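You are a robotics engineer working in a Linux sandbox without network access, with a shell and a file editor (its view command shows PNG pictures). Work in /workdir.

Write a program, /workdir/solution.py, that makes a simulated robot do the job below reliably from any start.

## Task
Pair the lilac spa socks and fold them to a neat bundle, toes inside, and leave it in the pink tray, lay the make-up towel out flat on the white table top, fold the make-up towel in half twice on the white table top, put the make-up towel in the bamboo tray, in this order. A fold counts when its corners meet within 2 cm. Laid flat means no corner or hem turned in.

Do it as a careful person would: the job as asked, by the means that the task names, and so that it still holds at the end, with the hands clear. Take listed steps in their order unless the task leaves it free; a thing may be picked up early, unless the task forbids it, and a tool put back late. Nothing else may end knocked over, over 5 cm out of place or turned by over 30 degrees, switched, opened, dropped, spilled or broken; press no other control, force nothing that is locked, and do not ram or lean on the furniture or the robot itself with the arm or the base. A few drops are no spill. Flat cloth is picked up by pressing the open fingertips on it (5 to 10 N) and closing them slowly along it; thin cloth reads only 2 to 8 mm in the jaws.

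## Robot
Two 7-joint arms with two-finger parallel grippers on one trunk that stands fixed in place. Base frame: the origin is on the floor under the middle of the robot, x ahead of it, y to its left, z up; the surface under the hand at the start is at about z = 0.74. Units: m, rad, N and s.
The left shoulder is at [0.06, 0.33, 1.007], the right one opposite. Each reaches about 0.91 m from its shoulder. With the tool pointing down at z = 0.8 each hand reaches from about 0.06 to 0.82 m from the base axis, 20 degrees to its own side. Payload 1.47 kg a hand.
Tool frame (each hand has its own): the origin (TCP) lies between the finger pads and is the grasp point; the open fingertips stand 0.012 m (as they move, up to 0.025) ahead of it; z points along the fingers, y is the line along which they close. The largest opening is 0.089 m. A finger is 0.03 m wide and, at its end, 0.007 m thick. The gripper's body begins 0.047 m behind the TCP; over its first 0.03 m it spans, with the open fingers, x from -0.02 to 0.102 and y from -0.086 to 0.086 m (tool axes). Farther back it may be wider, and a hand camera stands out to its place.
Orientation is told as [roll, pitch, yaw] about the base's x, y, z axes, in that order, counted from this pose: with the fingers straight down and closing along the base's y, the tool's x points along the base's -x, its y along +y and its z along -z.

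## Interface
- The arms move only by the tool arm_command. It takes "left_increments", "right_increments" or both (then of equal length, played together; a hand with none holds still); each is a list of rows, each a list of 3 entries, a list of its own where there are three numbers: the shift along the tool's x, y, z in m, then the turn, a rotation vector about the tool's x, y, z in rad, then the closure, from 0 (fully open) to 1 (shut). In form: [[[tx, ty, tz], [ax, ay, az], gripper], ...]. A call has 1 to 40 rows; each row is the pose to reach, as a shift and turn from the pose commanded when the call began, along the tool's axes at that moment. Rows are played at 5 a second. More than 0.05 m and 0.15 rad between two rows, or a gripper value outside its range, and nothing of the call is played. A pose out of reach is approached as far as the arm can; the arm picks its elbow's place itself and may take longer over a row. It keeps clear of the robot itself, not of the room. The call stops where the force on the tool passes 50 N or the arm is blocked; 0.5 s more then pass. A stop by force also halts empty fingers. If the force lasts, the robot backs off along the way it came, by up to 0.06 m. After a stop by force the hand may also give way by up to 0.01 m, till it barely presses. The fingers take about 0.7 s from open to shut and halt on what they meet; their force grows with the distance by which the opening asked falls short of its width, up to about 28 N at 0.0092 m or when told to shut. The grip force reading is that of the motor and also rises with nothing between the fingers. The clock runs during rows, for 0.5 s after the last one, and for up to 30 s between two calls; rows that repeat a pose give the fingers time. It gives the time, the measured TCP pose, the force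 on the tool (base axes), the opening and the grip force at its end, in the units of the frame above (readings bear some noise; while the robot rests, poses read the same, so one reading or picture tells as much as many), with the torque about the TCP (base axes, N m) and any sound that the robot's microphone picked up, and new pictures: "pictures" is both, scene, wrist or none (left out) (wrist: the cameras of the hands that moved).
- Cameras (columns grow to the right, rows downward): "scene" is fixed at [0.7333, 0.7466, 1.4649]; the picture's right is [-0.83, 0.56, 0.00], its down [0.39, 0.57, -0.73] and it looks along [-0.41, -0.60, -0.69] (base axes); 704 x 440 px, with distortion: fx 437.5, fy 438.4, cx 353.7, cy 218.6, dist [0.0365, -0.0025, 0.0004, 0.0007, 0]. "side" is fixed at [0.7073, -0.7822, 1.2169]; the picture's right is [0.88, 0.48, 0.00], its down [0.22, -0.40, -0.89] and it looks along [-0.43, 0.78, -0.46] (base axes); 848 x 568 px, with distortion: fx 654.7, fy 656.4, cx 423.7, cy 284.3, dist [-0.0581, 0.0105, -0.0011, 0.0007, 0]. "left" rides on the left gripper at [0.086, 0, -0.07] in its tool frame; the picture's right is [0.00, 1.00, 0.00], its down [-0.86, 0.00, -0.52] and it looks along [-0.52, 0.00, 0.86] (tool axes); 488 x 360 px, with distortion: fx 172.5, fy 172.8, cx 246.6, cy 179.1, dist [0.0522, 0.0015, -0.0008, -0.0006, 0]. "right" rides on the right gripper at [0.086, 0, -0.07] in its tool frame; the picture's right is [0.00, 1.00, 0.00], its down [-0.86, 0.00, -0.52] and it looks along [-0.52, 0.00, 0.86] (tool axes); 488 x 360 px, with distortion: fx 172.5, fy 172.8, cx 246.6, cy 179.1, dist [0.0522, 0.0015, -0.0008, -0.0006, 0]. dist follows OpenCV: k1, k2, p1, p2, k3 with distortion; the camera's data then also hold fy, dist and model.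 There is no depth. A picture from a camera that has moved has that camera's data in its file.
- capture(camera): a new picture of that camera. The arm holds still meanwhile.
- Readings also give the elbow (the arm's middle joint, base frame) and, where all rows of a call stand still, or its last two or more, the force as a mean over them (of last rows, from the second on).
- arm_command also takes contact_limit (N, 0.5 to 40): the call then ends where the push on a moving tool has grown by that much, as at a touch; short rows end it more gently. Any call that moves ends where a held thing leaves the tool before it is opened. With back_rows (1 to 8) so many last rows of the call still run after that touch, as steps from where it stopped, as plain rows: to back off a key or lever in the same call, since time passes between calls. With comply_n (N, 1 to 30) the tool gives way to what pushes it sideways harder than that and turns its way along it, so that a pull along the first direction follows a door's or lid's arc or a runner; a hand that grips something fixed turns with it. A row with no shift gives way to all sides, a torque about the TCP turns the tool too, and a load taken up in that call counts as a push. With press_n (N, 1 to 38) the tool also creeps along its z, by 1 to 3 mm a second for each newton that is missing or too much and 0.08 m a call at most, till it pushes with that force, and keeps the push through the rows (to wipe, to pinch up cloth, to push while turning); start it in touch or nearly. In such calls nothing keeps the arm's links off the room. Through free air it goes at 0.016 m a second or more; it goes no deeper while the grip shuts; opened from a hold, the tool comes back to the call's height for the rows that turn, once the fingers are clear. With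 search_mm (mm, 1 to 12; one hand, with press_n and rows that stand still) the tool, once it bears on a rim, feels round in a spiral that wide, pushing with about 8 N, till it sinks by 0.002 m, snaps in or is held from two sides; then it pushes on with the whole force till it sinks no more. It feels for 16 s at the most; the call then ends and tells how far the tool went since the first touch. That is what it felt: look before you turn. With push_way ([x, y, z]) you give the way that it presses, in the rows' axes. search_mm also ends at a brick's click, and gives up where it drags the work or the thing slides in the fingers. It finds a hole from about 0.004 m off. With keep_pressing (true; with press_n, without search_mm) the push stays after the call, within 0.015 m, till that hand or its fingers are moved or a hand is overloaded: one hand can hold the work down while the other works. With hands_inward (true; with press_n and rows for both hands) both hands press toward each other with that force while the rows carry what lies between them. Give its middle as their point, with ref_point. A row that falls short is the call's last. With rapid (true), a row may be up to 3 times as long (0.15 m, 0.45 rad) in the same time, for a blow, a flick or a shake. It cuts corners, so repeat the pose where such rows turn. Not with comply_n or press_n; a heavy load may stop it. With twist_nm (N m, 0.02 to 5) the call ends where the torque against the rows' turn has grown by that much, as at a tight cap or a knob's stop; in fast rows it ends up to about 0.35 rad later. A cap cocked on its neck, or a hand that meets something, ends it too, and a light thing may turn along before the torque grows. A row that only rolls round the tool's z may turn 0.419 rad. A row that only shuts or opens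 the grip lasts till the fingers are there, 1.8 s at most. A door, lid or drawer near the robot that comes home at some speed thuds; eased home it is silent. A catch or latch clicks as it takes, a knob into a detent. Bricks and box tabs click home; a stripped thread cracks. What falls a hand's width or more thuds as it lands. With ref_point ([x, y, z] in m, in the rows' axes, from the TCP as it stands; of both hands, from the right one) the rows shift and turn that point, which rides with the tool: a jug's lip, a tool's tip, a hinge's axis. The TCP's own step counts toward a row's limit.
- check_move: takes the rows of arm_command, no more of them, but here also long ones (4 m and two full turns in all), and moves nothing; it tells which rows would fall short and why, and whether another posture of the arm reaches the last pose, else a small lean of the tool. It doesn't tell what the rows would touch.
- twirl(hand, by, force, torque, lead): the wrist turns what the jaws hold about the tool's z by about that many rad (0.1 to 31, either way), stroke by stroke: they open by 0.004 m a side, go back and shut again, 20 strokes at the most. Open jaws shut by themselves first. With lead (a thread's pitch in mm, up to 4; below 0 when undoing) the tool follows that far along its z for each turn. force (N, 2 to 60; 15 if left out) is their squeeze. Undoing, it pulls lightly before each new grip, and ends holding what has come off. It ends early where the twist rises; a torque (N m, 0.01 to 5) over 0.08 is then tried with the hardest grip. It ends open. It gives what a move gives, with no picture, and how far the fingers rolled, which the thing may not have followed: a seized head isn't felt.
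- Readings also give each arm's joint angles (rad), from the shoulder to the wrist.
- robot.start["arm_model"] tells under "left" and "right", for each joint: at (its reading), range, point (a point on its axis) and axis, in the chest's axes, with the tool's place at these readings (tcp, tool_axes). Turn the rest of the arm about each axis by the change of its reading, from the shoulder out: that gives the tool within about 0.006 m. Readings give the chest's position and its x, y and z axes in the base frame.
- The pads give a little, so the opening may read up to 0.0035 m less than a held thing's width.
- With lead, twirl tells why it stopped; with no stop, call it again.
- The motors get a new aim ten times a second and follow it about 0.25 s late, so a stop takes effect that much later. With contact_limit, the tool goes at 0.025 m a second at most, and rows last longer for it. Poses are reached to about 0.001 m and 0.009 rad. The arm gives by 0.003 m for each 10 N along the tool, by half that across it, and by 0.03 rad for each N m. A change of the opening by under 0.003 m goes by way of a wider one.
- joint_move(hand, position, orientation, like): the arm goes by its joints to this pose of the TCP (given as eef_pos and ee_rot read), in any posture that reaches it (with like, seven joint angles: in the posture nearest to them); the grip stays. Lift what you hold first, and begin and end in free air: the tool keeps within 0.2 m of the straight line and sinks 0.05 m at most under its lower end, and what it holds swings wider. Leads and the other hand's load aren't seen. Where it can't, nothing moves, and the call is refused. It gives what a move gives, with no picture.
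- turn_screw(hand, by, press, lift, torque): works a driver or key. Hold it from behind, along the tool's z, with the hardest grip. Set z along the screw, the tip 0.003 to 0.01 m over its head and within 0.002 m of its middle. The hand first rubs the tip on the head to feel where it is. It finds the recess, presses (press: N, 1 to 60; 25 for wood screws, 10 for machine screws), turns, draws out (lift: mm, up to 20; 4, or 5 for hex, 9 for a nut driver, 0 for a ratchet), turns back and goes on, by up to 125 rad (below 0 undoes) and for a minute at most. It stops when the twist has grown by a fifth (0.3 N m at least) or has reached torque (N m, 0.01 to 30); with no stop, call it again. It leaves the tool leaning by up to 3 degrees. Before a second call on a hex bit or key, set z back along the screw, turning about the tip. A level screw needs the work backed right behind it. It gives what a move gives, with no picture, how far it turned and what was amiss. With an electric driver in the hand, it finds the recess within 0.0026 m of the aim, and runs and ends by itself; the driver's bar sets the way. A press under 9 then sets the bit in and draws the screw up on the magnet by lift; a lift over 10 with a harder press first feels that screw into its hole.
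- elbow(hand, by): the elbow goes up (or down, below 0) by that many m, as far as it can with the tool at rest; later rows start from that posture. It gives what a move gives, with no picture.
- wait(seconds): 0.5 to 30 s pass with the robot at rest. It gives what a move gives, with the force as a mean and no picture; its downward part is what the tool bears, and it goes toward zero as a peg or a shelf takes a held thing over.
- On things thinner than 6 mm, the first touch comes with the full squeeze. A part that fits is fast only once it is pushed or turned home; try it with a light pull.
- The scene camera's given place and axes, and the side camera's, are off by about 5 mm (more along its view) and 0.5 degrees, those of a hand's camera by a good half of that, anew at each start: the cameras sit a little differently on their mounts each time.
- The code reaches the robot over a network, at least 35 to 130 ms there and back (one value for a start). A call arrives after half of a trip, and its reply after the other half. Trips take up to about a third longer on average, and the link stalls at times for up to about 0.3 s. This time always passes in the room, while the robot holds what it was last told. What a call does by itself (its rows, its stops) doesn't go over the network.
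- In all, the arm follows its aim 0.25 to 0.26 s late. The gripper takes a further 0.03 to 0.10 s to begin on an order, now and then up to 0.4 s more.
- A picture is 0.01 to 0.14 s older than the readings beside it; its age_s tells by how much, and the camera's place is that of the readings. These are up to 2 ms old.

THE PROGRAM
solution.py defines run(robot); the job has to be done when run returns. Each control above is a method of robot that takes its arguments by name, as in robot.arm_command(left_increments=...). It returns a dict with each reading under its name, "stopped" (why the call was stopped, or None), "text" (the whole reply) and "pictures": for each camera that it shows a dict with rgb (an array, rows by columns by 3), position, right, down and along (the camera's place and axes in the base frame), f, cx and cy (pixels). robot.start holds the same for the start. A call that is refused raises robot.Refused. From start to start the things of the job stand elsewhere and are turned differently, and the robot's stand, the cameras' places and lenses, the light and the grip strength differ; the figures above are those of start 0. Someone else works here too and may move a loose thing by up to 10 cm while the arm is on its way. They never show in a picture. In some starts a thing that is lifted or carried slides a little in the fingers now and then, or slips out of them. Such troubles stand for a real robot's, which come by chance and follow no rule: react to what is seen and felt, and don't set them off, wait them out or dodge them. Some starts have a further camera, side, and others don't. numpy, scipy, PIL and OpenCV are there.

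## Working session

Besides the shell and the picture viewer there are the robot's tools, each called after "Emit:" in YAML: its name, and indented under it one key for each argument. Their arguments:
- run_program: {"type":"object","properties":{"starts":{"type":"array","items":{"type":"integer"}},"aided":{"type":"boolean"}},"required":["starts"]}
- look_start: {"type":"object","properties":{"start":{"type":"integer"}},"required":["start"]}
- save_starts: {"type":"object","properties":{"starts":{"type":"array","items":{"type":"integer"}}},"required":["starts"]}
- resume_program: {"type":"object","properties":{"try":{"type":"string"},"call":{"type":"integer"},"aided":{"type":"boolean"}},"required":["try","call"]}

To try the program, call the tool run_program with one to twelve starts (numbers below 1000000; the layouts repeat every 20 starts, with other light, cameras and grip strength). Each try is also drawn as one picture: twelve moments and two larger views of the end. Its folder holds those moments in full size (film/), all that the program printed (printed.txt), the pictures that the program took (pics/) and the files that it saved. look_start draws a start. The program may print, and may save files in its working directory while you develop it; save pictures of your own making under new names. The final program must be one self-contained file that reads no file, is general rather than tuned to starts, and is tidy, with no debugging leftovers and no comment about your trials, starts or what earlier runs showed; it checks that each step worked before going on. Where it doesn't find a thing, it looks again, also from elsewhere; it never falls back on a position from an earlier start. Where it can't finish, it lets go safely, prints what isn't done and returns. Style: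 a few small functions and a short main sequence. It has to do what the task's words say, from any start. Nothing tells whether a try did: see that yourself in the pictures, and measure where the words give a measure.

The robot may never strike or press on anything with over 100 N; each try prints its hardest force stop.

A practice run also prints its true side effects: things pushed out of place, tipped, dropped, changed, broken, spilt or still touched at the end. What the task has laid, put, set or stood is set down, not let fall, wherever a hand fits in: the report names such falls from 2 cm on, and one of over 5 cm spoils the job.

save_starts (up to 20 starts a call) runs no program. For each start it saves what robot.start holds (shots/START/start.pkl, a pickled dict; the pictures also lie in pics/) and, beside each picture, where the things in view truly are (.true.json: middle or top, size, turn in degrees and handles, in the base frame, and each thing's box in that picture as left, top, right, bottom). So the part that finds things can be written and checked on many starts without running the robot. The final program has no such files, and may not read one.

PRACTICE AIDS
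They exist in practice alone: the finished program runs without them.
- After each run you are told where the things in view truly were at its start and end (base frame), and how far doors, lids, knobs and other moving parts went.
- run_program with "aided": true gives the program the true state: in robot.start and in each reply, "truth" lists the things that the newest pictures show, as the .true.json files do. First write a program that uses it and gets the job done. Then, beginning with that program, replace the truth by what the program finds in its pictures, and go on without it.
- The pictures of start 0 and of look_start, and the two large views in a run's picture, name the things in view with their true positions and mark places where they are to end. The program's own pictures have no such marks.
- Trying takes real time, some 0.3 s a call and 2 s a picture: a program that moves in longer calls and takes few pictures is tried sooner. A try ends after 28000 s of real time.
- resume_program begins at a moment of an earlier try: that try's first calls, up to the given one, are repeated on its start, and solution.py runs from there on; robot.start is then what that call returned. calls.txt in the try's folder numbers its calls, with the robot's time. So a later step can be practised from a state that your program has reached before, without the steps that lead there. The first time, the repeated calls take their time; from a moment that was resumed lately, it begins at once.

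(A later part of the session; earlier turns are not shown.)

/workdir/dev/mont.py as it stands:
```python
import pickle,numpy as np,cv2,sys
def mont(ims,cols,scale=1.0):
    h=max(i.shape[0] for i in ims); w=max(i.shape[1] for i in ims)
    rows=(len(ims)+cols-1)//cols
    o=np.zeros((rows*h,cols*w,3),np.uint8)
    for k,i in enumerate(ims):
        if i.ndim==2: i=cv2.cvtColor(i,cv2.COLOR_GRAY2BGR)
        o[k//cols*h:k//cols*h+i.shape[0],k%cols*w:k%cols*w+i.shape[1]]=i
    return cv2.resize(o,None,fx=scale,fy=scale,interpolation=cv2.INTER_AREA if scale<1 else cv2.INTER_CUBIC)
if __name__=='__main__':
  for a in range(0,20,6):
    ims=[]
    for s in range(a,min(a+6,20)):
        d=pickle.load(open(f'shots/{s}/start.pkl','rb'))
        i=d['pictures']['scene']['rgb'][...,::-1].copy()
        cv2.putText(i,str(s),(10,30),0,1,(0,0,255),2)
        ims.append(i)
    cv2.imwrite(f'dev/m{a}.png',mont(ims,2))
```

```bash
cd /workdir; for s in 83 77 94 60 62 79; do echo "=== $s"; grep -v '^  #' runs/011_start$s/log.txt | grep -v -E '^(UNMOVED|THICK|BASE)' | cut -c1-230; done
```

```text
=== 83
LOOK 5 0 0.0676 0.382 0.158 0.5 [([0.689, 0.011], 1, 80)]
TWO 0.968 [([0.689, 0.011], 1, 80), ([0.479, 0.006], 1, 80)]
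LOOK 24 0 0.0344 0.381 0.159 0.96 [([0.48, 0.007], 1, 80)]
MISHAP stopped in row 11 (right hand): the held thing left the tool; the commanded pose is now the measured one
LOOK 45 1 0.0252 0.284 0.127 0.692 [([0.479, 0.004], 1, 77)]
LOOK 65 2 0.0148 0.154 0.118 0.0 []
TRAY pink 1.34 [0.364 0.376] 94
TRAY pink 0.77 [0.36 0.38] 94
TRAY pink 0.91 [0.364 0.376] 94
LOOK 90 0 0.0328 0.211 0.203 0.76 [(135, 2), (107, 1), (130, 2), (92, 6), (149, 1), (103, 2)]
ROOM [ 0.502 -0.092]
PAIR 27.419433332003386
TIP [ 0.441 -0.065  1.18 ] 0.27
TIP [ 0.404 -0.006  1.028] 0.422
TIP [ 0.476 -0.082  0.92 ] 0.53
SPAN 0.546700056347107
HUMPS [([0.386, -0.362], 0.538, 80, np.float64(0.006)), ([0.603, -0.171], 0.4, 94, np.float64(0.004)), ([0.596, -0.001], 0.261, 94, np.float64(0.004)), ([0.376, 0.222], 0.054, 19, np.float64(0.02))]
SPAN 0.41869366756117743
LOOK 155 0 0.1095 0.429 0.3 0.85 [(81, 4), (79, 9), (36, 27), (92, 4)]
ROOM [ 0.502 -0.092]
PAIR 3.0499876806069013
SPAN 0.4111296502124911
FLAT? [0.263 0.283 0.432 0.453]
LOOK 175 0 0.1278 0.456 0.294 0.95 [(86, 5), (90, 5), (90, 3), (96, 3)]
ROOM [ 0.502 -0.092]
PAIR 1.848878164361504
MISHAP the towel has been moved
FLAT? [0.263 0.282 0.434 0.452]
LOOK 186 0 0.1277 0.458 0.294 0.95 [(89, 4), (86, 7), (90, 3), (95, 4)]
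ROOM [ 0.502 -0.092]
PAIR 2.371724974089096
MISHAP the towel has been moved
FLAT? [0.263 0.282 0.433 0.452]
LOOK 197 0 0.1276 0.457 0.294 0.95 [(90, 4), (80, 8), (90, 3), (99, 3)]
ROOM [ 0.502 -0.092]
PAIR 2.568737760743265
SPAN 0.4135190476371657
FLAT? [0.267 0.287 0.435 0.45 ]
LOOK 217 0 0.1281 0.456 0.293 0.96 [(83, 5), (82, 9), (93, 3), (89, 7)]
ROOM [ 0.502 -0.092]
PAIR 2.7313004521904496
MISHAP the towel has been moved
FLAT? [0.269 0.287 0.435 0.45 ]
LOOK 228 0 0.1281 0.456 0.293 0.96 [(85, 3), (83, 8), (91, 2), (92, 5)]
ROOM [ 0.502 -0.092]
PAIR 2.422409365440161
MISHAP the towel has been moved
FLAT? [0.267 0.284 0.436 0.452]
LOOK 239 0 0.128 0.456 0.293 0.96 [(87, 3), (88, 6), (87, 5), (93, 5)]
LOOK 262 1 0.0671 0.457 0.156 0.94 [(93, 2), (84, 9), (88, 3), (90, 2)]
LOOK 281 2 0.0329 0.227 0.148 0.98 [(94, 2), (82, 7), (90, 3), (87, 3)]
TRAY wood 1.23 [0.616 0.368] 90
TRAY wood 0.73 [0.624 0.372] 90
TRAY wood 0.72 [0.62  0.368] 90
=== 77
LOOK 5 0 0.0686 0.383 0.159 0.49 [([0.273, 0.025], -1, 111)]
TWO 0.977 [([0.48, 0.012], -1, 106), ([0.273, 0.026], -1, 111)]
LOOK 25 0 0.0349 0.384 0.161 0.975 [([0.481, 0.012], -1, 106)]
LOOK 46 1 0.0253 0.284 0.126 0.689 [([0.482, 0.01], -1, 107)]
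LOOK 66 2 0.0154 0.161 0.119 0.0 []
TRAY pink 1.38 [0.384 0.412] 102
TRAY pink 0.84 [0.384 0.412] 102
TRAY pink 0.97 [0.384 0.412] 102
LOOK 91 0 0.0339 0.217 0.208 0.75 [(141, 1), (121, 0), (142, 1), (90, 8), (135, 2), (93, 3), (87, 5)]
ROOM [ 0.502 -0.05 ]
PAIR 21.709780748018332
TIP [ 0.433 -0.042  1.196] 0.254
TIP [0.415 0.031 1.168] 0.282
TIP [ 0.408 -0.086  1.04 ] 0.41
TIP [0.375 0.014 0.928] 0.522
SPAN 0.5389827187539232
HUMPS [([0.387, -0.322], 0.535, 76, np.float64(0.007)), ([0.567, -0.194], 0.439, 92, np.float64(0.003)), ([0.544, 0.103], 0.178, 115, np.float64(0.003)), ([0.374, 0.261], 0.056, 10, np.float64(0.071))]
SPAN 0.4345573637633959
LOOK 167 0 0.1133 0.453 0.283 0.88 [(93, 5), (90, 3), (38, 31), (94, 6)]
ROOM [ 0.502 -0.05 ]
PAIR 2.318712454626833
SPAN 0.42036342094382134
FLAT? [0.267 0.288 0.434 0.452]
LOOK 187 0 0.1297 0.455 0.3 0.95 [(94, 6), (91, 4), (90, 2), (91, 3)]
LOOK 211 1 0.0669 0.46 0.157 0.92 [(82, 5), (103, 3), (84, 6), (88, 4)]
LOOK 230 2 0.0354 0.229 0.159 0.97 [(88, 7), (82, 8), (90, 9), (84, 4)]
TRAY wood 0.96 [0.784 0.484] 160
TRAY wood 0.44 [0.78  0.484] 165
TRAY wood 0.43 [0.78  0.484] 165
TRAY wood 0.44 [0.78  0.488] 165
TRAY wood 0.43 [0.78 0.48] 165
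MISHAP the wood tray isn't to be seen
LOOK 267 2 0.0139 0.196 0.1 0.71 [(118, 3), (70, 8), (113, 2), (130, 1), (100, 4)]
TRAY wood 0.44 [0.78  0.484] 165
TRAY wood 0.44 [0.78  0.488] 165
TRAY wood 0.43 [0.78 0.48] 165
MISHAP the wood tray isn't to be seen
LOOK 281 2 0.0141 0.197 0.102 0.71 [(98, 11), (70, 9), (115, 1), (132, 1), (98, 4)]
TRAY wood 0.43 [0.78  0.484] 165
TRAY wood 0.44 [0.784 0.484] 160
TRAY wood 0.43 [0.784 0.48 ] 160
MISHAP the wood tray isn't to be seen
LOOK 295 2 0.0149 0.197 0.106 0.71 [(113, 5), (78, 10), (120, 2), (130, 0), (100, 3)]
TRAY wood 0.43 [0.78  0.484] 165
TRAY wood 0.45 [0.78  0.488] 165
TRAY wood 0.43 [0.78 0.48] 165
MISHAP the wood tray isn't to be seen
LOOK 309 2 0.0147 0.197 0.105 0.71 [(112, 5), (76, 9), (119, 1), (127, 0), (100, 4)]
TRAY wood 0.43 [0.78  0.484] 165
TRAY wood 0.44 [0.78  0.488] 165
TRAY wood 0.43 [0.78 0.48] 165
MISHAP the wood tray isn't to be seen
LOOK 323 2 0.0142 0.196 0.102 0.71 [(115, 4), (68, 11), (117, 1), (129, 1), (98, 5)]
TRAY wood 0.43 [0.78  0.488] 165
TRAY wood 0.44 [0.78  0.488] 165
TRAY wood 0.43 [0.78 0.48] 165
MISHAP the wood tray isn't to be seen
LOOK 337 2 0.0141 0.195 0.102 0.71 [(89, 14), (69, 11), (113, 2), (126, 1), (99, 4)]
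TRAY wood 0.43 [0.78  0.484] 165
TRAY wood 0.44 [0.78  0.488] 165
TRAY wood 0.43 [0.78 0.48] 165
MISHAP the wood tray isn't to be seen
LOOK 351 2 0.0146 0.195 0.105 0.71 [(97, 4), (118, 3), (75, 10), (115, 2), (127, 1)]
TRAY wood 0.44 [0.78  0.484] 165
TRAY wood 0.44 [0.784 0.484] 160
TRAY wood 0.43 [0.784 0.48 ] 160
MISHAP the wood tray isn't to be seen
=== 94
LOOK 5 0 0.0651 0.382 0.156 0.505 [([0.51, 0.179], 1, -119)]
TWO 0.967 [([0.51, 0.178], 1, -119), ([0.233, 0.157], 1, -120)]
LOOK 25 0 0.0339 0.383 0.158 0.967 [([0.512, 0.178], 1, -119)]
LOOK 45 1 0.0246 0.288 0.123 0.694 [([0.514, 0.178], 1, -121)]
LOOK 65 2 0.0146 0.164 0.112 0.0 []
TRAY pink 1.33 [0.348 0.476] 76
TRAY pink 0.75 [0.34  0.472] 76
TRAY pink 0.93 [0.348 0.476] 76
LOOK 91 0 0.0321 0.211 0.201 0.76 [(146, 1), (129, 1), (131, 1), (94, 6), (151, 0), (122, 3), (99, 2)]
ROOM [ 0.502 -0.014]
PAIR 26.037726915845788
TIP [ 0.485 -0.026  1.068] 0.382
TIP [ 0.378 -0.024  0.94 ] 0.51
SPAN 0.5270982937341022
HUMPS [([0.339, -0.285], 0.537, 42, np.float64(0.006)), ([0.56, -0.114], 0.395, 92, np.float64(0.004)), ([0.592, 0.089], 0.249, 90, np.float64(0.006)), ([0.368, 0.293], 0.056, 19, np.float64(0.038))]
SPAN 0.40317744340956924
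LOOK 145 0 0.0562 0.521 0.221 0.49 [(89, 7), (32, 21), (52, 5)]
ROOM [ 0.502 -0.014]
PAIR 11.928626595087024
TIP [ 0.443 -0.041  1.048] 0.402
TIP [ 0.397 -0.093  1.028] 0.422
TIP [0.402 0.012 0.968] 0.482
TIP [ 0.427 -0.072  0.932] 0.518
SPAN 0.5242233341254222
HUMPS [([0.364, -0.281], 0.524, 87, np.float64(0.007)), ([0.599, -0.109], 0.402, 90, np.float64(0.003)), ([0.578, 0.077], 0.241, 91, np.float64(0.006)), ([0.364, 0.308], 0.077, 15, np.float64(0.051))]
SPAN 0.41361453677728627
LOOK 221 0 0.1149 0.448 0.294 0.87 [(81, 6), (105, 2), (49, 17), (124, 1)]
ROOM [ 0.502 -0.014]
PAIR 3.918633761870522
SPAN 0.40676773601473476
LOOK 241 0 0.1216 0.455 0.29 0.92 [(87, 7), (99, 4), (92, 3), (103, 2)]
ROOM [ 0.502 -0.014]
PAIR 1.8401690404485695
MISHAP the towel has been moved
LOOK 252 0 0.1214 0.454 0.29 0.92 [(85, 7), (98, 4), (90, 3), (105, 1)]
ROOM [ 0.502 -0.014]
PAIR 1.7026031344751646
MISHAP the towel has been moved
LOOK 263 0 0.1214 0.454 0.29 0.92 [(87, 7), (99, 3), (90, 3), (98, 3)]
ROOM [ 0.502 -0.014]
PAIR 1.769470286615066
MISHAP the towel has been moved
LOOK 274 0 0.1213 0.454 0.29 0.92 [(85, 7), (100, 3), (90, 3), (101, 3)]
ROOM [ 0.502 -0.014]
PAIR 1.8167510735109573
MISHAP the towel has been moved
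LOOK 286 0 0.1214 0.454 0.289 0.92 [(88, 6), (99, 4), (89, 4), (94, 4)]
ROOM [ 0.502 -0.014]
PAIR 1.9639170858484436
MISHAP the towel has been moved
LOOK 298 0 0.1217 0.454 0.29 0.92 [(86, 6), (101, 3), (91, 3), (100, 3)]
ROOM [ 0.502 -0.014]
PAIR 1.8585669908486868
MISHAP the towel has been moved
LOOK 310 0 0.122 0.454 0.29 0.93 [(83, 8), (100, 2), (91, 3), (99, 3)]
ROOM [ 0.502 -0.014]
PAIR 1.8378664583324946
MISHAP the towel has been moved
LOOK 321 0 0.1214 0.454 0.29 0.92 [(87, 7), (98, 4), (91, 3), (107, 1)]
ROOM [ 0.502 -0.014]
PAIR 1.7825323504121955
MISHAP the towel has been moved
LOOK 333 0 0.1216 0.454 0.29 0.92 [(83, 9), (98, 4), (90, 3), (99, 3)]
ROOM [ 0.502 -0.014]
PAIR 1.7648811621349019
MISHAP the towel has been moved
=== 60
LOOK 5 0 0.0649 0.38 0.151 0.485 [([0.276, 0.002], -1, 112)]
TWO 0.935 [([0.275, 0.003], -1, 111), ([0.635, -0.025], 1, 71)]
LOOK 25 0 0.0333 0.378 0.156 0.951 [([0.632, -0.024], 1, 70)]
LOOK 45 1 0.023 0.278 0.116 0.639 [([0.629, -0.026], 1, 69)]
LOOK 65 2 0.0138 0.153 0.11 0.0 []
TRAY pink 1.33 [0.316 0.384] 94
TRAY pink 0.79 [0.316 0.388] 94
TRAY pink 0.94 [0.316 0.384] 94
LOOK 89 0 0.0334 0.227 0.195 0.75 [(124, 2), (120, 1), (117, 2), (153, 4), (98, 0), (75, 7)]
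ROOM [ 0.502 -0.098]
PAIR 22.589187272725667
TIP [ 0.495 -0.021  1.068] 0.382
TIP [ 0.413 -0.013  0.94 ] 0.51
SPAN 0.5130283178445197
HUMPS [([0.365, -0.359], 0.511, 49, np.float64(0.005)), ([0.591, -0.198], 0.397, 92, np.float64(0.004)), ([0.562, 0.035], 0.199, 94, np.float64(0.004)), ([0.364, 0.213], 0.073, 2, np.float64(0.156))]
MISHAP the towel has been moved
LOOK 134 0 0.075 0.528 0.231 0.62 [(47, 7), (93, 5), (94, 5), (38, 9)]
ROOM [ 0.502 -0.098]
PAIR 5.6647095297457515
TIP [ 0.417 -0.08   0.94 ] 0.51
TIP [ 0.38  -0.12   0.944] 0.506
SPAN 0.5222833632665993
HUMPS [([0.355, -0.365], 0.524, 63, np.float64(0.002)), ([0.574, -0.233], 0.426, 121, np.float64(0.0)), ([0.565, 0.017], 0.214, 89, np.float64(0.005)), ([0.376, 0.211], 0.061, 30, np.float64(0.015))]
SPAN 0.4207338740766109
LOOK 189 0 0.0693 0.449 0.284 0.54 [(83, 6), (93, 5), (48, 21)]
ROOM [ 0.502 -0.098]
PAIR 8.739833441794087
TIP [0.479 0.037 1.164] 0.286
TIP [0.457 0.053 0.936] 0.514
SPAN 0.52268120658446
HUMPS [([0.399, -0.355], 0.512, 37, np.float64(0.028)), ([0.558, -0.155], 0.348, 92, np.float64(0.005)), ([0.531, 0.042], 0.172, 94, np.float64(0.005)), ([0.374, 0.218], 0.068, 10, np.float64(0.081))]
MISHAP no further corner of the towel shows
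LOOK 232 0 0.0518 0.526 0.176 0.56 [(33, 33), (91, 6), (92, 7), (75, 10), (125, 2)]
ROOM [ 0.502 -0.098]
PAIR 12.464494978841461
TIP [ 0.497 -0.011  0.948] 0.502
TIP [ 0.385 -0.022  0.932] 0.518
SPAN 0.5306813211311575
HUMPS [([0.361, -0.361], 0.526, 49, np.float64(0.012)), ([0.585, -0.191], 0.398, 93, np.float64(0.004)), ([0.606, -0.004], 0.263, 90, np.float64(0.005)), ([0.384, 0.208], 0.048, 23, np.float64(0.025))]
SPAN 0.4062188160227869
LOOK 286 0 0.0611 0.523 0.237 0.49 [(62, 12), (83, 5), (26, 19)]
ROOM [ 0.502 -0.098]
PAIR 10.934373663763289
TIP [0.464 0.02  0.964] 0.486
TIP [ 0.354 -0.07   0.932] 0.518
SPAN 0.5301113722821863
HUMPS [([0.361, -0.34], 0.503, 100, np.float64(0.005)), ([0.4, -0.357], 0.519, 94, np.float64(0.003)), ([0.569, -0.24], 0.433, 90, np.float64(0.005)), ([0.567, 0.059], 0.192, 88, np.float64(0.005)), ([0.382, 0.209], 0.053, 10, np.
SPAN 0.4372662470083317
LOOK 339 0 0.0595 0.436 0.27 0.51 [(78, 8), (27, 51), (58, 7)]
ROOM [ 0.502 -0.098]
PAIR 13.29075842749597
TIP [0.482 0.016 1.156] 0.294
=== 62
LOOK 5 0 0.0668 0.378 0.158 0.491 [([0.326, 0.048], -1, 113)]
TWO 0.96 [([0.326, 0.048], -1, 113), ([0.682, 0.045], 1, 71)]
LOOK 25 0 0.0342 0.382 0.157 0.969 [([0.679, 0.046], 1, 71)]
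LOOK 46 1 0.0246 0.284 0.122 0.675 [([0.678, 0.046], 1, 70)]
LOOK 66 2 0.0146 0.159 0.111 0.0 []
TRAY pink 1.35 [0.416 0.384] 88
TRAY pink 0.65 [0.404 0.38 ] 86
TRAY pink 0.98 [0.416 0.384] 88
LOOK 92 0 0.0334 0.212 0.208 0.76 [(103, 1), (126, 2), (95, 5), (143, 1), (109, 5), (95, 2)]
ROOM [ 0.502 -0.05 ]
PAIR 22.65031976079295
TIP [ 0.51  -0.005  1.076] 0.374
TIP [0.402 0.052 0.936] 0.514
SPAN 0.531376905641252
HUMPS [([0.374, -0.315], 0.524, 67, np.float64(0.012)), ([0.598, -0.142], 0.402, 91, np.float64(0.004)), ([0.592, 0.051], 0.247, 91, np.float64(0.004)), ([0.378, 0.26], 0.057, 6, np.float64(0.142))]
SPAN 0.42070589363833
LOOK 145 0 0.0709 0.456 0.293 0.53 [(84, 5), (80, 3), (37, 15)]
ROOM [ 0.502 -0.05 ]
PAIR 7.063227365145661
TIP [ 0.463 -0.098  0.944] 0.506
TIP [ 0.352 -0.061  0.936] 0.514
SPAN 0.5452580551312922
HUMPS [([0.35, -0.319], 0.54, 54, np.float64(0.008)), ([0.599, -0.18], 0.444, 89, np.float64(0.004)), ([0.577, 0.05], 0.242, 91, np.float64(0.004)), ([0.39, 0.219], 0.013, 93, np.float64(0.0))]
SPAN 0.4326175581777091
LOOK 198 0 0.0736 0.451 0.292 0.56 [(87, 4), (103, 2), (54, 18)]
ROOM [ 0.502 -0.05 ]
PAIR 7.36229158083299
TIP [ 0.424 -0.012  1.264] 0.186
TIP [ 0.408 -0.     0.94 ] 0.51
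SPAN 0.5158434462148889
HUMPS [([0.356, -0.319], 0.523, 43, np.float64(0.018)), ([0.58, -0.14], 0.385, 92, np.float64(0.004)), ([0.582, 0.051], 0.234, 93, np.float64(0.005)), ([0.373, 0.25], 0.056, 15, np.float64(0.063))]
SPAN 0.39836201285245976
LOOK 252 0 0.0625 0.531 0.24 0.49 [(92, 6), (32, 16), (54, 12)]
ROOM [ 0.502 -0.05 ]
PAIR 8.823745362429484
TIP [0.46  0.055 0.908] 0.542
TIP [ 0.364 -0.007  0.928] 0.522
SPAN 0.5428479157105208
HUMPS [([0.34, -0.298], 0.518, 107, np.float64(0.004)), ([0.377, -0.318], 0.535, 89, np.float64(0.004)), ([0.544, -0.187], 0.427, 89, np.float64(0.005)), ([0.589, 0.071], 0.235, 92, np.float64(0.004)), ([0.39, 0.236], 0.024, 18, n
SPAN 0.43487214707702837
LOOK 305 0 0.0573 0.534 0.228 0.47 [(37, 31), (77, 9), (11, 134), (140, 0)]
ROOM [ 0.502 -0.05 ]
PAIR 22.041225037626155
TIP [ 0.478 -0.085  0.944] 0.506
TIP [ 0.357 -0.071  0.944] 0.506
SPAN 0.5140741473536482
HUMPS [([0.385, -0.317], 0.519, 87, np.float64(0.005)), ([0.57, -0.195], 0.431, 90, np.float64(0.005)), ([0.569, 0.093], 0.2, 92, np.float64(0.003)), ([0.373, 0.256], 0.061, 5, np.float64(0.16))]
SPAN 0.43115423762666205
=== 79
LOOK 5 0 0.0647 0.364 0.355 0.499 [([0.479, -0.046], 1, 72)]
TWO 0.955 [([0.479, -0.045], 1, 72), ([0.532, -0.035], -1, 101)]
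LOOK 24 0 0.035 0.383 0.158 0.943 [([0.538, -0.031], -1, 100)]
LOOK 45 1 0.0257 0.283 0.124 0.669 [([0.54, -0.035], -1, 100)]
LOOK 65 2 0.017 0.16 0.129 0.0 []
TRAY pink 1.28 [0.46  0.336] 53
TRAY pink 0.73 [0.456 0.336] 55
TRAY pink 0.94 [0.46 0.34] 57
LOOK 90 0 0.0318 0.208 0.2 0.76 [(149, 1), (122, 4), (115, 1), (107, 3), (163, 1), (84, 4), (96, 3)]
ROOM [ 0.502 -0.098]
PAIR 21.867001763774958
TIP [0.476 0.016 1.068] 0.382
TIP [0.384 0.058 0.944] 0.506
SPAN 0.5186963688964947
HUMPS [([0.383, -0.36], 0.517, 75, np.float64(0.008)), ([0.606, -0.192], 0.404, 93, np.float64(0.004)), ([0.567, 0.021], 0.214, 92, np.float64(0.004)), ([0.377, 0.22], 0.067, 21, np.float64(0.024))]
SPAN 0.4221075715512614
LOOK 142 0 0.0651 0.439 0.286 0.52 [(83, 4), (70, 12), (30, 18)]
ROOM [ 0.502 -0.104]
PAIR 10.18161083245862
TIP [ 0.429 -0.007  0.956] 0.494
TIP [ 0.416 -0.143  0.924] 0.526
SPAN 0.5401985020973258
HUMPS [([0.371, -0.37], 0.532, 62, np.float64(0.017)), ([0.6, -0.198], 0.409, 91, np.float64(0.005)), ([0.584, 0.001], 0.241, 104, np.float64(0.004)), ([0.38, 0.204], 0.048, 1, np.float64(0.002))]
SPAN 0.42319133879708154
LOOK 195 0 0.1147 0.445 0.29 0.89 [(84, 5), (75, 11), (80, 4), (90, 3)]
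ROOM [ 0.502 -0.098]
PAIR 1.774844014269586
MISHAP the fingers caught no cloth
LOOK 211 0 0.1138 0.441 0.29 0.89 [(98, 3), (73, 12), (79, 5), (88, 4)]
ROOM [ 0.502 -0.098]
PAIR 2.426601421448918
SPAN 0.42142659839521796
LOOK 231 0 0.1179 0.45 0.291 0.9 [(97, 5), (80, 7), (89, 1), (107, 3)]
ROOM [ 0.502 -0.098]
PAIR 1.7558578279878339
SPAN 0.4331279556925319
LOOK 251 0 0.0359 0.259 0.196 0.71 [(75, 10), (103, 6), (91, 3), (88, 5)]
ROOM [ 0.502 -0.098]
PAIR 26.50201004426668
TIP [ 0.435 -0.068  1.144] 0.306
TIP [0.411 0.022 1.   ] 0.45
TIP [ 0.44  -0.069  0.952] 0.498
TIP [0.444 0.053 0.928] 0.522
SPAN 0.5343767801397795
HUMPS [([0.319, -0.078], 0.254, 96, np.float64(0.001)), ([0.416, -0.335], 0.498, 35, np.float64(0.02)), ([0.576, -0.181], 0.385, 90, np.float64(0.005)), ([0.378, 0.21], 0.053, 1, np.float64(1.229)), ([0.347, -0.014], 0.184, 140, n
MISHAP the towel has been moved
LOOK 319 0 0.053 0.486 0.205 0.53 [(37, 12), (91, 3), (64, 10), (117, 3)]
ROOM [ 0.502 -0.098]
PAIR 8.443740107929415
TIP [ 0.432 -0.041  1.056] 0.394
TIP [0.403 0.031 1.024] 0.426
TIP [ 0.411 -0.068  1.   ] 0.45
TIP [0.396 0.041 0.992] 0.458
```

```bash
cd /workdir; cat dev/lk.py dev/cp.py dev/fin.py dev/lg.py dev/lib.py dev/ed.py; ls runs/011_start83 runs/011_start83/film; nproc
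```

```text
# lk.py run cols x0,x1,y0,y1,res cam starts[:skip]... : survey picture before each LOOK
import sys; sys.path.insert(0,'/workdir/dev')
from vis import *; from mont import mont; from runpics import *
run=sys.argv[1]; cols=int(sys.argv[2]); x0,x1,y0,y1,res=map(float,sys.argv[3].split(',')); cam=sys.argv[4]; ims=[]
for s in sys.argv[5:]:
    skip=0
    if ':' in s: s,skip=s.split(':'); skip=int(skip)
    last={}; row=[]
    for n,c,l in events(run,s):
        if c: last[c]=l
        elif l.startswith(('LOOK','HUMPS')):
            f=last[cam if l.startswith('LOOK') else 'right']
            i=top(load(f),0.747,(x0,x1),(y0,y1),res); i=(255*(i/255.)**0.7).astype('u1'); cv2.putText(i,f'{s} #{n} {l[:4]}',(5,15),0,0.5,(255,0,0),1); row.append(i)
    blank=(row or ims)[-1]*0; row=row[skip:skip+cols]
    ims+=row+[blank]*(cols-len(row))
cv2.imwrite('/workdir/dev/a.png',mont(ims,cols))
# cp.py run cols width crop(x0,x1,y0,y1 | -) start:cam:from:to ...  (negative from = last k pictures)
import sys,cv2; sys.path.insert(0,'/workdir/dev')
import numpy as np
from mont import mont; from runpics import *
run=sys.argv[1]; cols=int(sys.argv[2]); w=int(sys.argv[3]); crop=sys.argv[4]; ims=[]
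for a in sys.argv[5:]:
    s,cam,lo,hi=(a.split(':')+[''])[:4]; lo=int(lo); ev=[e for e in events(run,s) if e[1] and (cam=='' or e[1] in cam.split(','))]
    ev=ev[lo:(int(hi) if hi else None)] if lo<0 else [e for e in ev if lo<=e[0]<=int(hi or lo)]
    for n,c,f in ev:
        i=cv2.imread(f)
        if crop!='-':
            x0,x1,y0,y1=map(int,crop.split(',')); i=i[y0:y1,x0:x1]
        i=(255*(i/255.)**0.75).astype('u1')
        k=w/i.shape[1]; i=cv2.resize(i,None,fx=k,fy=k,interpolation=cv2.INTER_AREA if k<1 else cv2.INTER_CUBIC)
        cv2.putText(i,f'{s} #{n}',(5,15),0,0.5,(0,0,255),1); ims.append(i)
cv2.imwrite('/workdir/dev/a.png',mont(ims,cols))
# fin.py run colour cols starts... : last left picture, top view round the tray
import sys; sys.path.insert(0,'/workdir/dev')
from vis import *; from mont import mont; from runpics import *
run=sys.argv[1]; ims=[]
for s in sys.argv[4:]:
    f=None
    for n,c,l in events(run,s):
        if c=='left': last=l
        elif not c and l.startswith('TRAY '+sys.argv[2]): f=last; x,y=map(float,l.split('[')[1].split(']')[0].split())
    if f is None: continue
    r=0.15 if sys.argv[2]=='pink' else 0.2
    i=top(load(f),0.765,(x-r,x+r),(y-r,y+r),r/150); i=(255*(i/255.)**0.7).astype('u1'); cv2.putText(i,f'{s}',(5,15),0,0.5,(255,0,0),1); ims.append(i)
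cv2.imwrite('/workdir/dev/a.png',mont(ims,int(sys.argv[3])))
import sys,re
# lg.py log from to
a=int(sys.argv[2]) if len(sys.argv)>2 else 0; b=int(sys.argv[3]) if len(sys.argv)>3 else 9999
n=0
for l in open(sys.argv[1]):
    m=re.match(r'  #(\d+) ',l)
    if m: n=int(m.group(1))
    if not a<=n<=b or 'capture' in l: continue
    l=re.sub(r'(-?\d+\.\d{3})\d+',r'\1',l.strip()); l=re.sub(r' [rq]=\[[^\]]*\]' if len(sys.argv)<5 else r' r=\[[^\]]*\]','',l).replace(', ',',').replace('np.float64','').replace('array','').replace('approached as far as the arm can','')
    print(l[:260])
import sys,pickle,json,time,glob,os; sys.path.insert(0,'/workdir/dev')
from mont import mont
from vis import load, top
exec(''.join(open(f).read() for f in sorted(glob.glob('/workdir/src/*.py'))))
START=0
def dbg(*a): pass
def shots(*a): pass
def warp(pic,h=0.004):
    return cv2.remap(pic['rgb'][...,::-1].copy(), *project(pic, np.dstack([GRID, np.full(GRID.shape[:2], TABLE + h)])), cv2.INTER_CUBIC)
def draw(i,poly,c=(0,255,0)):
    cv2.polylines(i,[np.round(cells(poly)[:,::-1]*16).astype('i4')],True,c,1,cv2.LINE_AA,4)
def sub(f,a,b):
    f='/workdir/src/'+f if '/' not in f else f
    s=open(f).read(); assert s.count(a)==1,(f,a,s.count(a)); open(f,'w').write(s.replace(a,b))
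def cut(f,a,b,new):
    f='/workdir/src/'+f if '/' not in f else f
    s=open(f).read(); i=s.index(a); j=s.index(b,i+1) if b else len(s); open(f,'w').write(s[:i]+new+s[j:])
runs/011_start83:
calls.txt
film
film.png
log.txt
pics
printed.txt
solution.py

runs/011_start83/film:
00_0s.png
01_26s.png
02_52s.png
03_73s.png
04_101s.png
05_131s.png
06_170s.png
07_215s.png
08_267s.png
09_319s.png
10_395s.png
11_487s.png
2
```

```bash
cd /workdir; for s in 84 86 70 75 81 91; do echo "=== $s"; grep -v '^  #' runs/011_start$s/log.txt | grep -v -E '^(UNMOVED|THICK)' | cut -c1-150 | head -42; done
```

```text
=== 84
LOOK 5 0 0.0662 0.379 0.155 0.486 [([0.289, 0.081], 1, -116)]
TWO 0.949 [([0.289, 0.08], 1, -116), ([0.567, 0.124], 1, -119)]
BASE? [0.33 0.06] 0.031
BASE? [0.606 0.103] 0.038
BASE? [0.606 0.103] 0.038
LOOK 24 0 0.0338 0.378 0.157 0.962 [([0.567, 0.123], 1, -118)]
LOOK 45 1 0.0241 0.281 0.12 0.66 [([0.572, 0.126], 1, -121)]
LOOK 66 2 0.0143 0.149 0.116 0.0 []
TRAY pink 1.35 [0.38  0.392] 88
TRAY pink 0.8 [0.38  0.392] 86
TRAY pink 0.96 [0.38  0.392] 88
LOOK 92 0 0.033 0.21 0.206 0.77 [(115, 1), (101, 6), (133, 5), (111, 7), (95, 3)]
ROOM [ 0.502 -0.056]
PAIR 24.762818734216328
TIP [ 0.499 -0.074  1.068] 0.382
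TIP [0.412 0.089 0.928] 0.522
SPAN 0.5411261594102823
HUMPS [([0.38, -0.325], 0.534, 46, np.float64(0.017)), ([0.616, -0.161], 0.426, 91, np.float64(0.004)), ([0.564, 0.072], 0.211, 113, np.float64(0.003)
SPAN 0.42717632755426355
LOOK 146 0 0.0723 0.456 0.288 0.55 [(82, 7), (90, 5), (32, 31)]
ROOM [ 0.502 -0.056]
PAIR 9.070037941604083
TIP [0.44  0.013 0.94 ] 0.51
TIP [ 0.36  -0.073  0.928] 0.522
SPAN 0.5571877405754196
HUMPS [([0.375, -0.33], 0.549, 56, np.float64(0.011)), ([0.609, -0.173], 0.442, 95, np.float64(0.004)), ([0.542, 0.089], 0.188, 126, np.float64(0.001)
SPAN 0.43928934397850894
LOOK 199 0 0.0719 0.454 0.288 0.55 [(87, 6), (89, 5), (19, 35)]
ROOM [ 0.502 -0.056]
PAIR 10.723142091139062
TIP [ 0.455 -0.03   1.252] 0.198
TIP [ 0.435 -0.043  1.152] 0.298
TIP [ 0.452 -0.128  0.968] 0.482
TIP [ 0.379 -0.051  0.928] 0.522
SPAN 0.5613839357967809
HUMPS [([0.363, -0.325], 0.544, 78, np.float64(0.006)), ([0.6, -0.163], 0.428, 96, np.float64(0.004)), ([0.606, 0.017], 0.285, 94, np.float64(0.005)),
SPAN 0.443014668256135
LOOK 275 0 0.0696 0.429 0.288 0.56 [(86, 4), (84, 4), (24, 42)]
ROOM [ 0.502 -0.056]
PAIR 12.693218556204897
TIP [0.459 0.025 0.964] 0.486
TIP [ 0.458 -0.135  0.924] 0.526
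=== 86
LOOK 5 0 0.0658 0.381 0.154 0.494 [([0.277, 0.049], 1, -112)]
TWO 0.948 [([0.276, 0.049], 1, -112), ([0.634, 0.014], -1, -74)]
BASE? [0.318 0.032] 0.041
BASE? [0.591 0.002] 0.127
BASE? [0.591 0.002] 0.127
LOOK 25 0 0.0328 0.378 0.153 0.944 [([0.628, 0.01], -1, -74)]
LOOK 45 1 0.0231 0.278 0.115 0.639 [([0.625, 0.015], -1, -73)]
LOOK 65 2 0.0133 0.145 0.111 0.0 []
TRAY pink 1.37 [0.352 0.368] 104
TRAY pink 0.75 [0.352 0.368] 104
TRAY pink 0.93 [0.352 0.368] 104
LOOK 90 0 0.0309 0.204 0.198 0.77 [(127, 3), (113, 1), (140, 1), (99, 3), (161, 6), (100, 0)]
ROOM [ 0.502 -0.062]
PAIR 28.146134386561997
TIP [ 0.481 -0.095  1.088] 0.362
TIP [0.447 0.049 0.932] 0.518
SPAN 0.5420937888694869
HUMPS [([0.353, -0.304], 0.509, 115, np.float64(0.003)), ([0.399, -0.328], 0.531, 92, np.float64(0.004)), ([0.536, -0.181], 0.408, 91, np.float64(0.00
SPAN 0.4114518313645315
LOOK 144 0 0.053 0.529 0.212 0.47 [(27, 30), (89, 7), (31, 6)]
ROOM [ 0.502 -0.062]
PAIR 10.135039836072854
TIP [ 0.483 -0.023  0.956] 0.494
TIP [ 0.402 -0.039  0.932] 0.518
SPAN 0.5350538657700238
HUMPS [([0.349, -0.335], 0.538, 38, np.float64(0.025)), ([0.557, -0.182], 0.413, 97, np.float64(0.003)), ([0.606, 0.036], 0.262, 89, np.float64(0.004)
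SPAN 0.4149387929123813
LOOK 197 0 0.0522 0.527 0.216 0.46 [(32, 10), (89, 6), (15, 39)]
ROOM [ 0.502 -0.062]
PAIR 14.565127288585224
TIP [0.49  0.063 1.18 ] 0.27
TIP [0.456 0.041 0.936] 0.514
SPAN 0.5146962361688772
HUMPS [([0.404, -0.326], 0.515, 33, np.float64(0.034)), ([0.51, -0.159], 0.364, 90, np.float64(0.005)), ([0.564, 0.052], 0.212, 89, np.float64(0.005))
MISHAP no further corner of the towel shows
LOOK 240 0 0.0541 0.53 0.201 0.51 [(29, 40), (94, 3), (91, 4), (35, 26)]
ROOM [ 0.502 -0.062]
PAIR 13.015848980821785
TIP [ 0.526 -0.001  0.96 ] 0.49
TIP [ 0.369 -0.015  0.932] 0.518
SPAN 0.5296714811512379
HUMPS [([0.346, -0.325], 0.525, 52, np.float64(0.008)), ([0.576, -0.164], 0.4, 91, np.float64(0.005)), ([0.59, 0.031], 0.25, 87, np.float64(0.006)), (
=== 70
LOOK 5 0 0.0653 0.381 0.156 0.495 [([0.536, 0.086], -1, 108)]
TWO 0.935 [([0.536, 0.086], -1, 107), ([0.293, 0.166], 1, -118)]
BASE? [0.579 0.099] 0.043
BASE? [0.333 0.145] 0.057
SETOUT 0.011 [0.579 0.099] [0.556 0.004] [ 1. -0.] -1
MISHAP the sock has been moved
LOOK 15 0 0.0658 0.381 0.157 0.494 [([0.536, 0.086], -1, 108)]
TWO 0.942 [([0.536, 0.086], -1, 107), ([0.294, 0.166], 1, -117)]
BASE? [0.579 0.099] 0.042
BASE? [0.334 0.145] 0.057
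SETOUT 0.012 [0.579 0.099] [0.556 0.004] [ 1. -0.] -1
MISHAP the sock has been moved
LOOK 26 0 0.0658 0.381 0.156 0.492 [([0.536, 0.086], -1, 108)]
TWO 0.935 [([0.537, 0.086], -1, 107), ([0.294, 0.165], 1, -117)]
BASE? [0.58  0.099] 0.043
BASE? [0.333 0.145] 0.057
SETOUT 0.012 [0.58  0.099] [0.556 0.004] [ 1. -0.] -1
MISHAP the sock has been moved
LOOK 36 0 0.0656 0.381 0.157 0.495 [([0.536, 0.086], -1, 108)]
TWO 0.939 [([0.536, 0.086], -1, 107), ([0.294, 0.166], 1, -117)]
BASE? [0.579 0.099] 0.043
BASE? [0.334 0.145] 0.057
SETOUT 0.012 [0.579 0.099] [0.556 0.004] [ 1. -0.] -1
MISHAP the sock has been moved
LOOK 47 0 0.0662 0.382 0.158 0.496 [([0.537, 0.086], -1, 108)]
TWO 0.944 [([0.537, 0.086], -1, 107), ([0.295, 0.165], 1, -118)]
BASE? [0.58  0.099] 0.042
BASE? [0.335 0.144] 0.057
SETOUT 0.012 [0.58  0.099] [0.556 0.004] [ 1. -0.] -1
MISHAP the sock has been moved
LOOK 58 0 0.0655 0.381 0.157 0.495 [([0.536, 0.086], -1, 108)]
TWO 0.939 [([0.536, 0.086], -1, 107), ([0.294, 0.166], 1, -118)]
BASE? [0.579 0.1  ] 0.043
BASE? [0.334 0.145] 0.057
SETOUT 0.011 [0.579 0.1  ] [0.556 0.004] [ 1. -0.] -1
MISHAP the sock has been moved
LOOK 69 0 0.0654 0.381 0.157 0.496 [([0.536, 0.086], -1, 108)]
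TWO 0.937 [([0.536, 0.086], -1, 107), ([0.293, 0.166], 1, -117)]
BASE? [0.579 0.099] 0.043
BASE? [0.333 0.145] 0.057
SETOUT 0.012 [0.579 0.099] [0.556 0.004] [ 1. -0.] -1
MISHAP the sock has been moved
=== 75
LOOK 5 0 0.0497 0.379 0.211 0.683 [([0.526, 0.026], 1, -120)]
TWO 0.966 [([0.527, 0.026], 1, -120), ([0.489, -0.05], -1, 101)]
SETOUT 0.026 [0.566 0.003] [0.55  0.178] [ 1. -0.] -1
LOOK 25 0 0.0423 0.388 0.208 0.627 [([0.553, 0.19], -1, 2)]
TWO 0.775 [([0.597, 0.147], -1, -164), ([0.553, 0.19], -1, 2)]
TIP [ 0.489 -0.021  1.156] 0.294
TIP [ 0.383 -0.09   1.108] 0.342
SPAN 0.35406245167864936
LOOK 64 0 0.0347 0.518 0.156 0.472 [([0.605, 0.094], 1, -117)]
TWO 0.416 [([0.597, 0.084], -1, 72), ([0.553, 0.124], 1, -114)]
TIP [ 0.467 -0.005  1.348] 0.102
MISHAP no sock hangs from the hand
LOOK 100 0 0.0311 0.177 0.123 0.0 []
TWO 0.0 []
TIP [ 0.482 -0.04   1.208] 0.242
TIP [ 0.434 -0.094  1.108] 0.342
SPAN 0.3569879438963891
LOOK 137 0 0.031 0.367 0.077 0.0 []
TWO 0.0 []
TIP [ 0.456 -0.025  1.12 ] 0.33
TIP [ 0.404 -0.075  1.096] 0.354
SPAN 0.35757944512970563
LOOK 176 0 0.0343 0.38 0.101 0.457 [([0.546, 0.259], -1, 89)]
TWO 0.451 [([0.595, 0.085], -1, -103), ([0.595, 0.143], -1, -115)]
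TIP [ 0.449 -0.006  1.148] 0.302
TIP [ 0.438 -0.087  1.1  ] 0.35
SPAN 0.3624037590405169
LOOK 215 0 0.0424 0.38 0.102 0.361 [([0.552, 0.225], 1, -81)]
TWO 0.31 [([0.548, 0.239], 1, -82), ([0.565, 0.186], -1, 88)]
TIP [ 0.444 -0.039  1.268] 0.182
=== 81
LOOK 5 0 0.0675 0.399 0.359 0.505 [([0.421, -0.001], 1, 68)]
TWO 0.951 [([0.421, -0.001], 1, 68), ([0.483, 0.028], 1, -69)]
BASE? [0.379 0.016] 0.06
BASE? [0.525 0.044] 0.109
SETOUT 0.019 [0.525 0.044] [ 0.562 -0.116] [-1. -0.] 1
LOOK 25 0 0.0655 0.381 0.161 0.519 [([0.42, -0.001], 1, 68)]
TWO 0.935 [([0.42, -0.001], 1, 68), ([0.557, -0.068], -1, 1)]
BASE? [0.378 0.016] 0.06
BASE? [ 0.558 -0.113] 0.027
BASE? [0.378 0.016] 0.06
MISHAP out of reach
MISHAP out of reach
LOOK 47 0 0.0651 0.381 0.16 0.52 [([0.42, -0.001], 1, 68)]
TWO 0.928 [([0.42, -0.001], 1, 68), ([0.557, -0.076], -1, 0)]
BASE? [0.378 0.016] 0.06
BASE? [ 0.556 -0.121] 0.023
BASE? [0.378 0.016] 0.06
MISHAP out of reach
LOOK 56 0 0.0657 0.383 0.16 0.518 [([0.42, -0.001], 1, 68)]
TWO 0.934 [([0.42, -0.001], 1, 68), ([0.557, -0.075], -1, 0)]
BASE? [0.378 0.016] 0.059
BASE? [ 0.557 -0.12 ] 0.024
BASE? [0.378 0.016] 0.059
MISHAP out of reach
LOOK 66 0 0.0654 0.381 0.16 0.519 [([0.42, -0.001], 1, 68)]
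TWO 0.935 [([0.419, -0.001], 1, 68), ([0.557, -0.075], -1, 0)]
BASE? [0.378 0.016] 0.059
BASE? [ 0.557 -0.12 ] 0.024
BASE? [0.378 0.016] 0.059
MISHAP stopped in row 10 (right hand): the force on the tool passed its limit at 50 N (the readings are from after the stop); the commanded pose is no
LOOK 84 0 0.0505 0.374 0.312 0.673 [([0.42, -0.001], 1, 68)]
TWO 0.843 [([0.42, -0.001], 1, 68), ([0.365, -0.08], -1, 129)]
TIP [ 0.451 -0.016  1.12 ] 0.33
TIP [ 0.426 -0.074  1.116] 0.334
SPAN 0.3470053251284013
LOOK 123 0 0.0346 0.415 0.218 0.743 [([0.557, -0.091], -1, -128)]
TWO 0.671 [([0.531, -0.017], -1, -118), ([0.558, -0.092], 1, 49)]
TIP [ 0.505 -0.068  1.144] 0.306
TIP [ 0.409 -0.056  1.108] 0.342
SPAN 0.34240536614875244
LOOK 161 0 0.0378 0.433 0.21 0.63 [([0.543, -0.043], -1, -121)]
TWO 0.699 [([0.56, -0.092], -1, -126), ([0.536, 0.022], 1, 66)]
=== 91
LOOK 5 0 0.0583 0.371 0.209 0.58 [([0.52, 0.083], -1, 80)]
TWO 0.964 [([0.526, 0.125], 1, -119), ([0.634, 0.085], -1, -79)]
SETOUT 0.009 [0.565 0.103] [ 0.478 -0.092] [ 0. -1.] 1
LOOK 24 0 0.0384 0.376 0.16 0.848 [([0.43, -0.1], 1, -90)]
LOOK 44 1 0.0296 0.274 0.143 0.615 [([0.423, -0.111], 1, -91)]
MISHAP the sock has been moved
LOOK 56 2 0.0297 0.273 0.142 0.613 [([0.424, -0.11], 1, -91)]
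MISHAP the sock has been moved
LOOK 66 2 0.0296 0.273 0.142 0.613 [([0.424, -0.111], 1, -90)]
MISHAP the sock has been moved
LOOK 76 2 0.0297 0.274 0.142 0.615 [([0.423, -0.112], 1, -90)]
MISHAP the sock has been moved
LOOK 86 2 0.0296 0.273 0.142 0.61 [([0.425, -0.108], 1, -91)]
MISHAP the sock has been moved
LOOK 96 2 0.0297 0.273 0.142 0.616 [([0.423, -0.111], 1, -91)]
MISHAP the sock has been moved
LOOK 107 2 0.0297 0.273 0.142 0.614 [([0.423, -0.111], 1, -91)]
MISHAP the sock has been moved
LOOK 117 2 0.0297 0.275 0.143 0.616 [([0.423, -0.112], 1, -90)]
MISHAP the sock has been moved
LOOK 127 2 0.0297 0.273 0.142 0.619 [([0.424, -0.111], 1, -90)]
MISHAP the sock has been moved
LOOK 137 2 0.0297 0.275 0.141 0.613 [([0.424, -0.111], 1, -90)]
MISHAP the sock has been moved
```

```bash
cd /workdir; python dev/lk.py 011 8 0.2,0.8,-0.42,0.38,0.0035 right 83:4 77:4 94:4 60:4 62:4 79:4
```

```text
(no output)
```

View /workdir/dev/a.png

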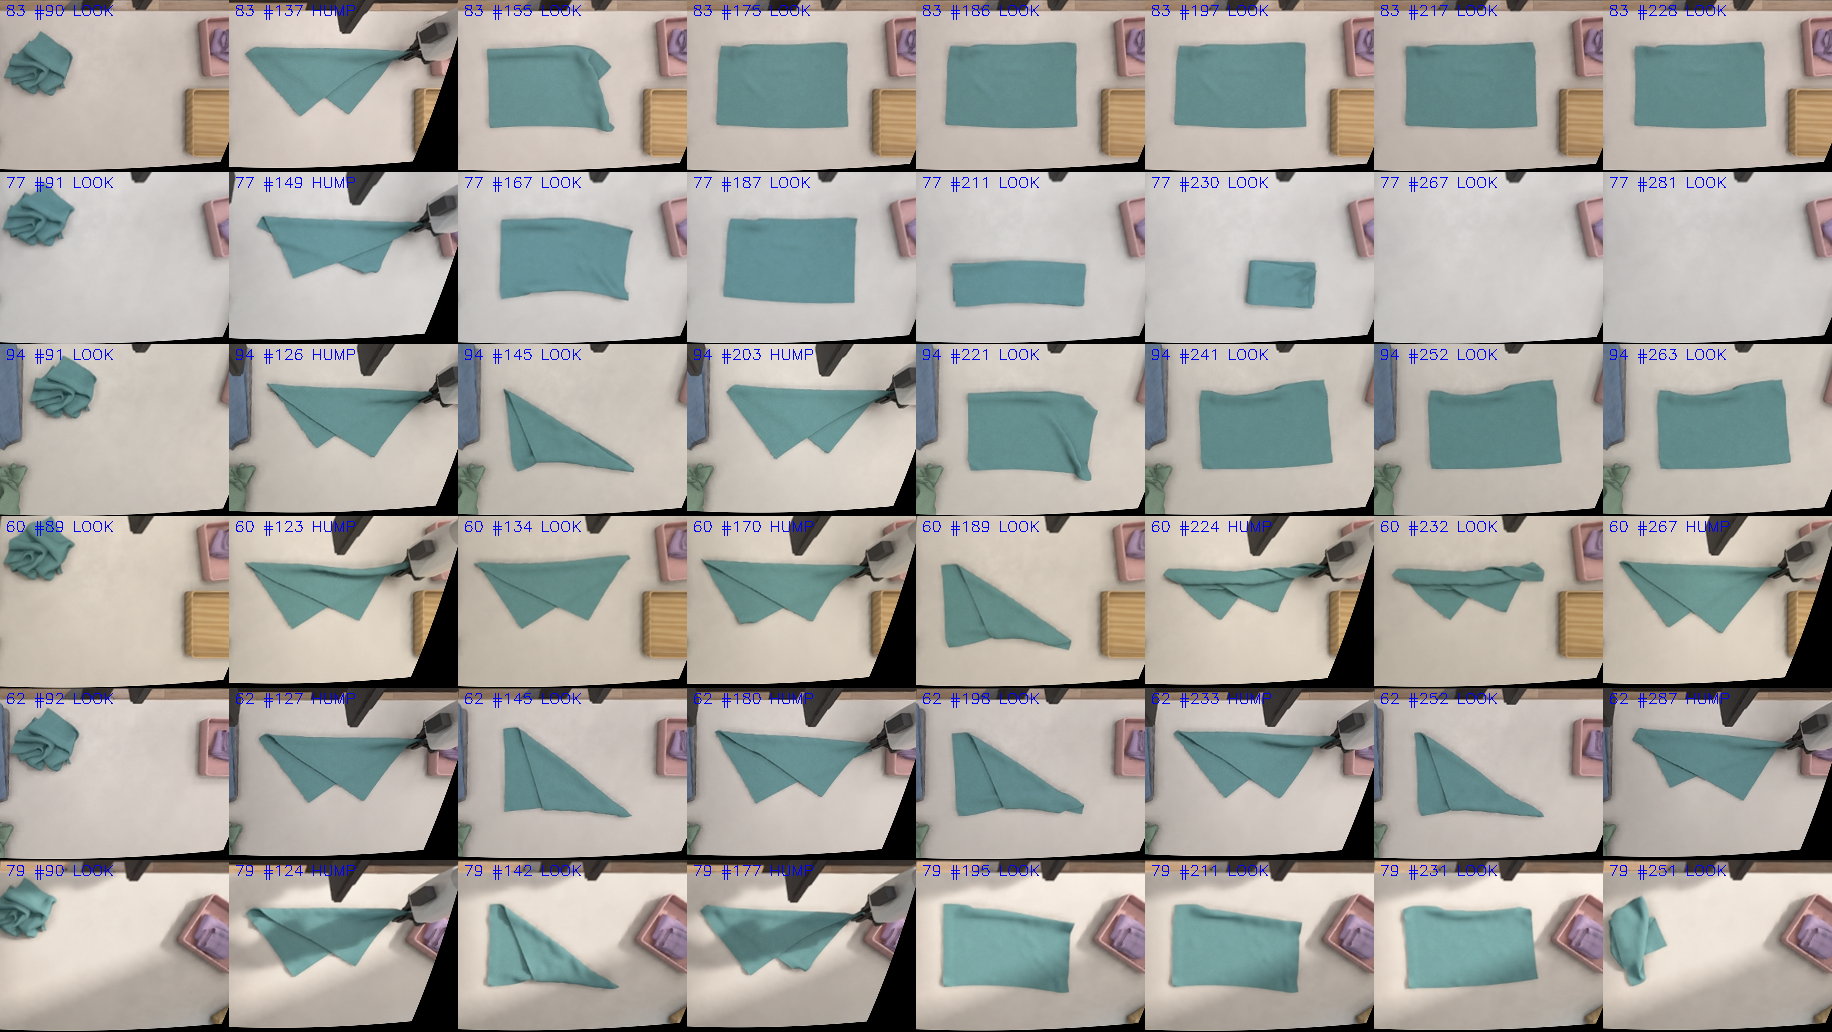

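```bash
cd /workdir; grep -h UNMOVED runs/011_start*/log.txt | awk '{print $2,$3,$4}' | sort -k2 -n | awk '$2>0' | tr '\n' ';' | cut -c1-1800; echo; grep -h UNMOVED runs/011_start*/log.txt | wc -l; python dev/lg.py runs/011_start94/log.txt 240 252; python dev/cp.py 011 4 440 - 94:left,right:242:246 70:left,right:6:10 91:left,right:45:50 83:left,right:176:180
```

```text
right 1 0.0061;right 3 0.0066;right 28 0.0084;right 30 0.0075;right 45 0.0077;right 64 0.0106;right 64 0.0106;right 95 0.0113;right 106 0.0113;right 106 0.0113;right 109 0.0113;right 113 0.0112;right 114 0.0113;right 115 0.0112;right 115 0.0113;right 146 0.0128;right 154 0.0099;right 154 0.0132;right 164 0.01;right 165 0.01;right 167 0.01;left 173 0.0127;right 176 0.01;right 178 0.0126;left 179 0.0128;left 179 0.0141;right 184 0.01;right 185 0.01;right 188 0.01;right 188 0.0135;right 189 0.01;left 199 0.0153;left 203 0.0138;left 220 0.0153;left 242 0.0194;left 243 0.0171;left 259 0.0194;left 274 0.0194;left 275 0.0187;left 298 0.0195;

148
LOOK 241 0 0.121 0.455 0.29 0.92 [(87,7),(99,4),(92,3),(103,2)]
ROOM [ 0.502 -0.014]
PAIR 1.840
#242 [424.2|4] arm 9  L p=[0.608,0.223,0.874] F=[0.8,-0.7,0.4] w=0.046 g=0.0 R p=[0.624,-0.210,0.876] F=[-0.1,-0.2,-0.2] w=0.045 g=0.0
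UNMOVED left 0 0.000
UNMOVED right 164 0.01
MISHAP the towel has been moved
#245 [428.2|4] arm 8  L p=[0.603,0.243,0.992] F=[-0.8,0.7,0.5] w=0.071 g=0.1
#246 [431.2|3] arm 8  L p=[0.381,0.388,1.164] F=[-0.3,-0.4,-0.3] w=0.087 g=0.1
#247 [434.3|4] arm 8  R p=[0.626,-0.230,0.994] F=[0.5,0.4,-0.1] w=0.072 g=0.1
#248 [436.7|2] arm 9  R p=[0.375,-0.387,1.164] F=[-0.4,0.0,-0.6] w=0.088 g=0.0
#249 [439.4|3] arm 7  L p=[0.422,0.142,1.176] F=[0.1,-0.4,-0.4] w=0.087 g=0.0 R p=[0.423,-0.201,1.178] F=[-0.1,-0.6,0.0] w=0.088 g=0.0
#250 [440.1|1] arm 1  L p=[0.421,0.139,1.180] F=[0.2,-0.7,-0.1] w=0.087 g=0.0 R p=[0.424,-0.200,1.179] F=[0.1,0.3,0.4] w=0.088 g=0.0
LOOK 252 0 0.121 0.454 0.29 0.92 [(85,7),(98,4),(90,3),(105,1)]
ROOM [ 0.502 -0.014]
PAIR 1.702
```

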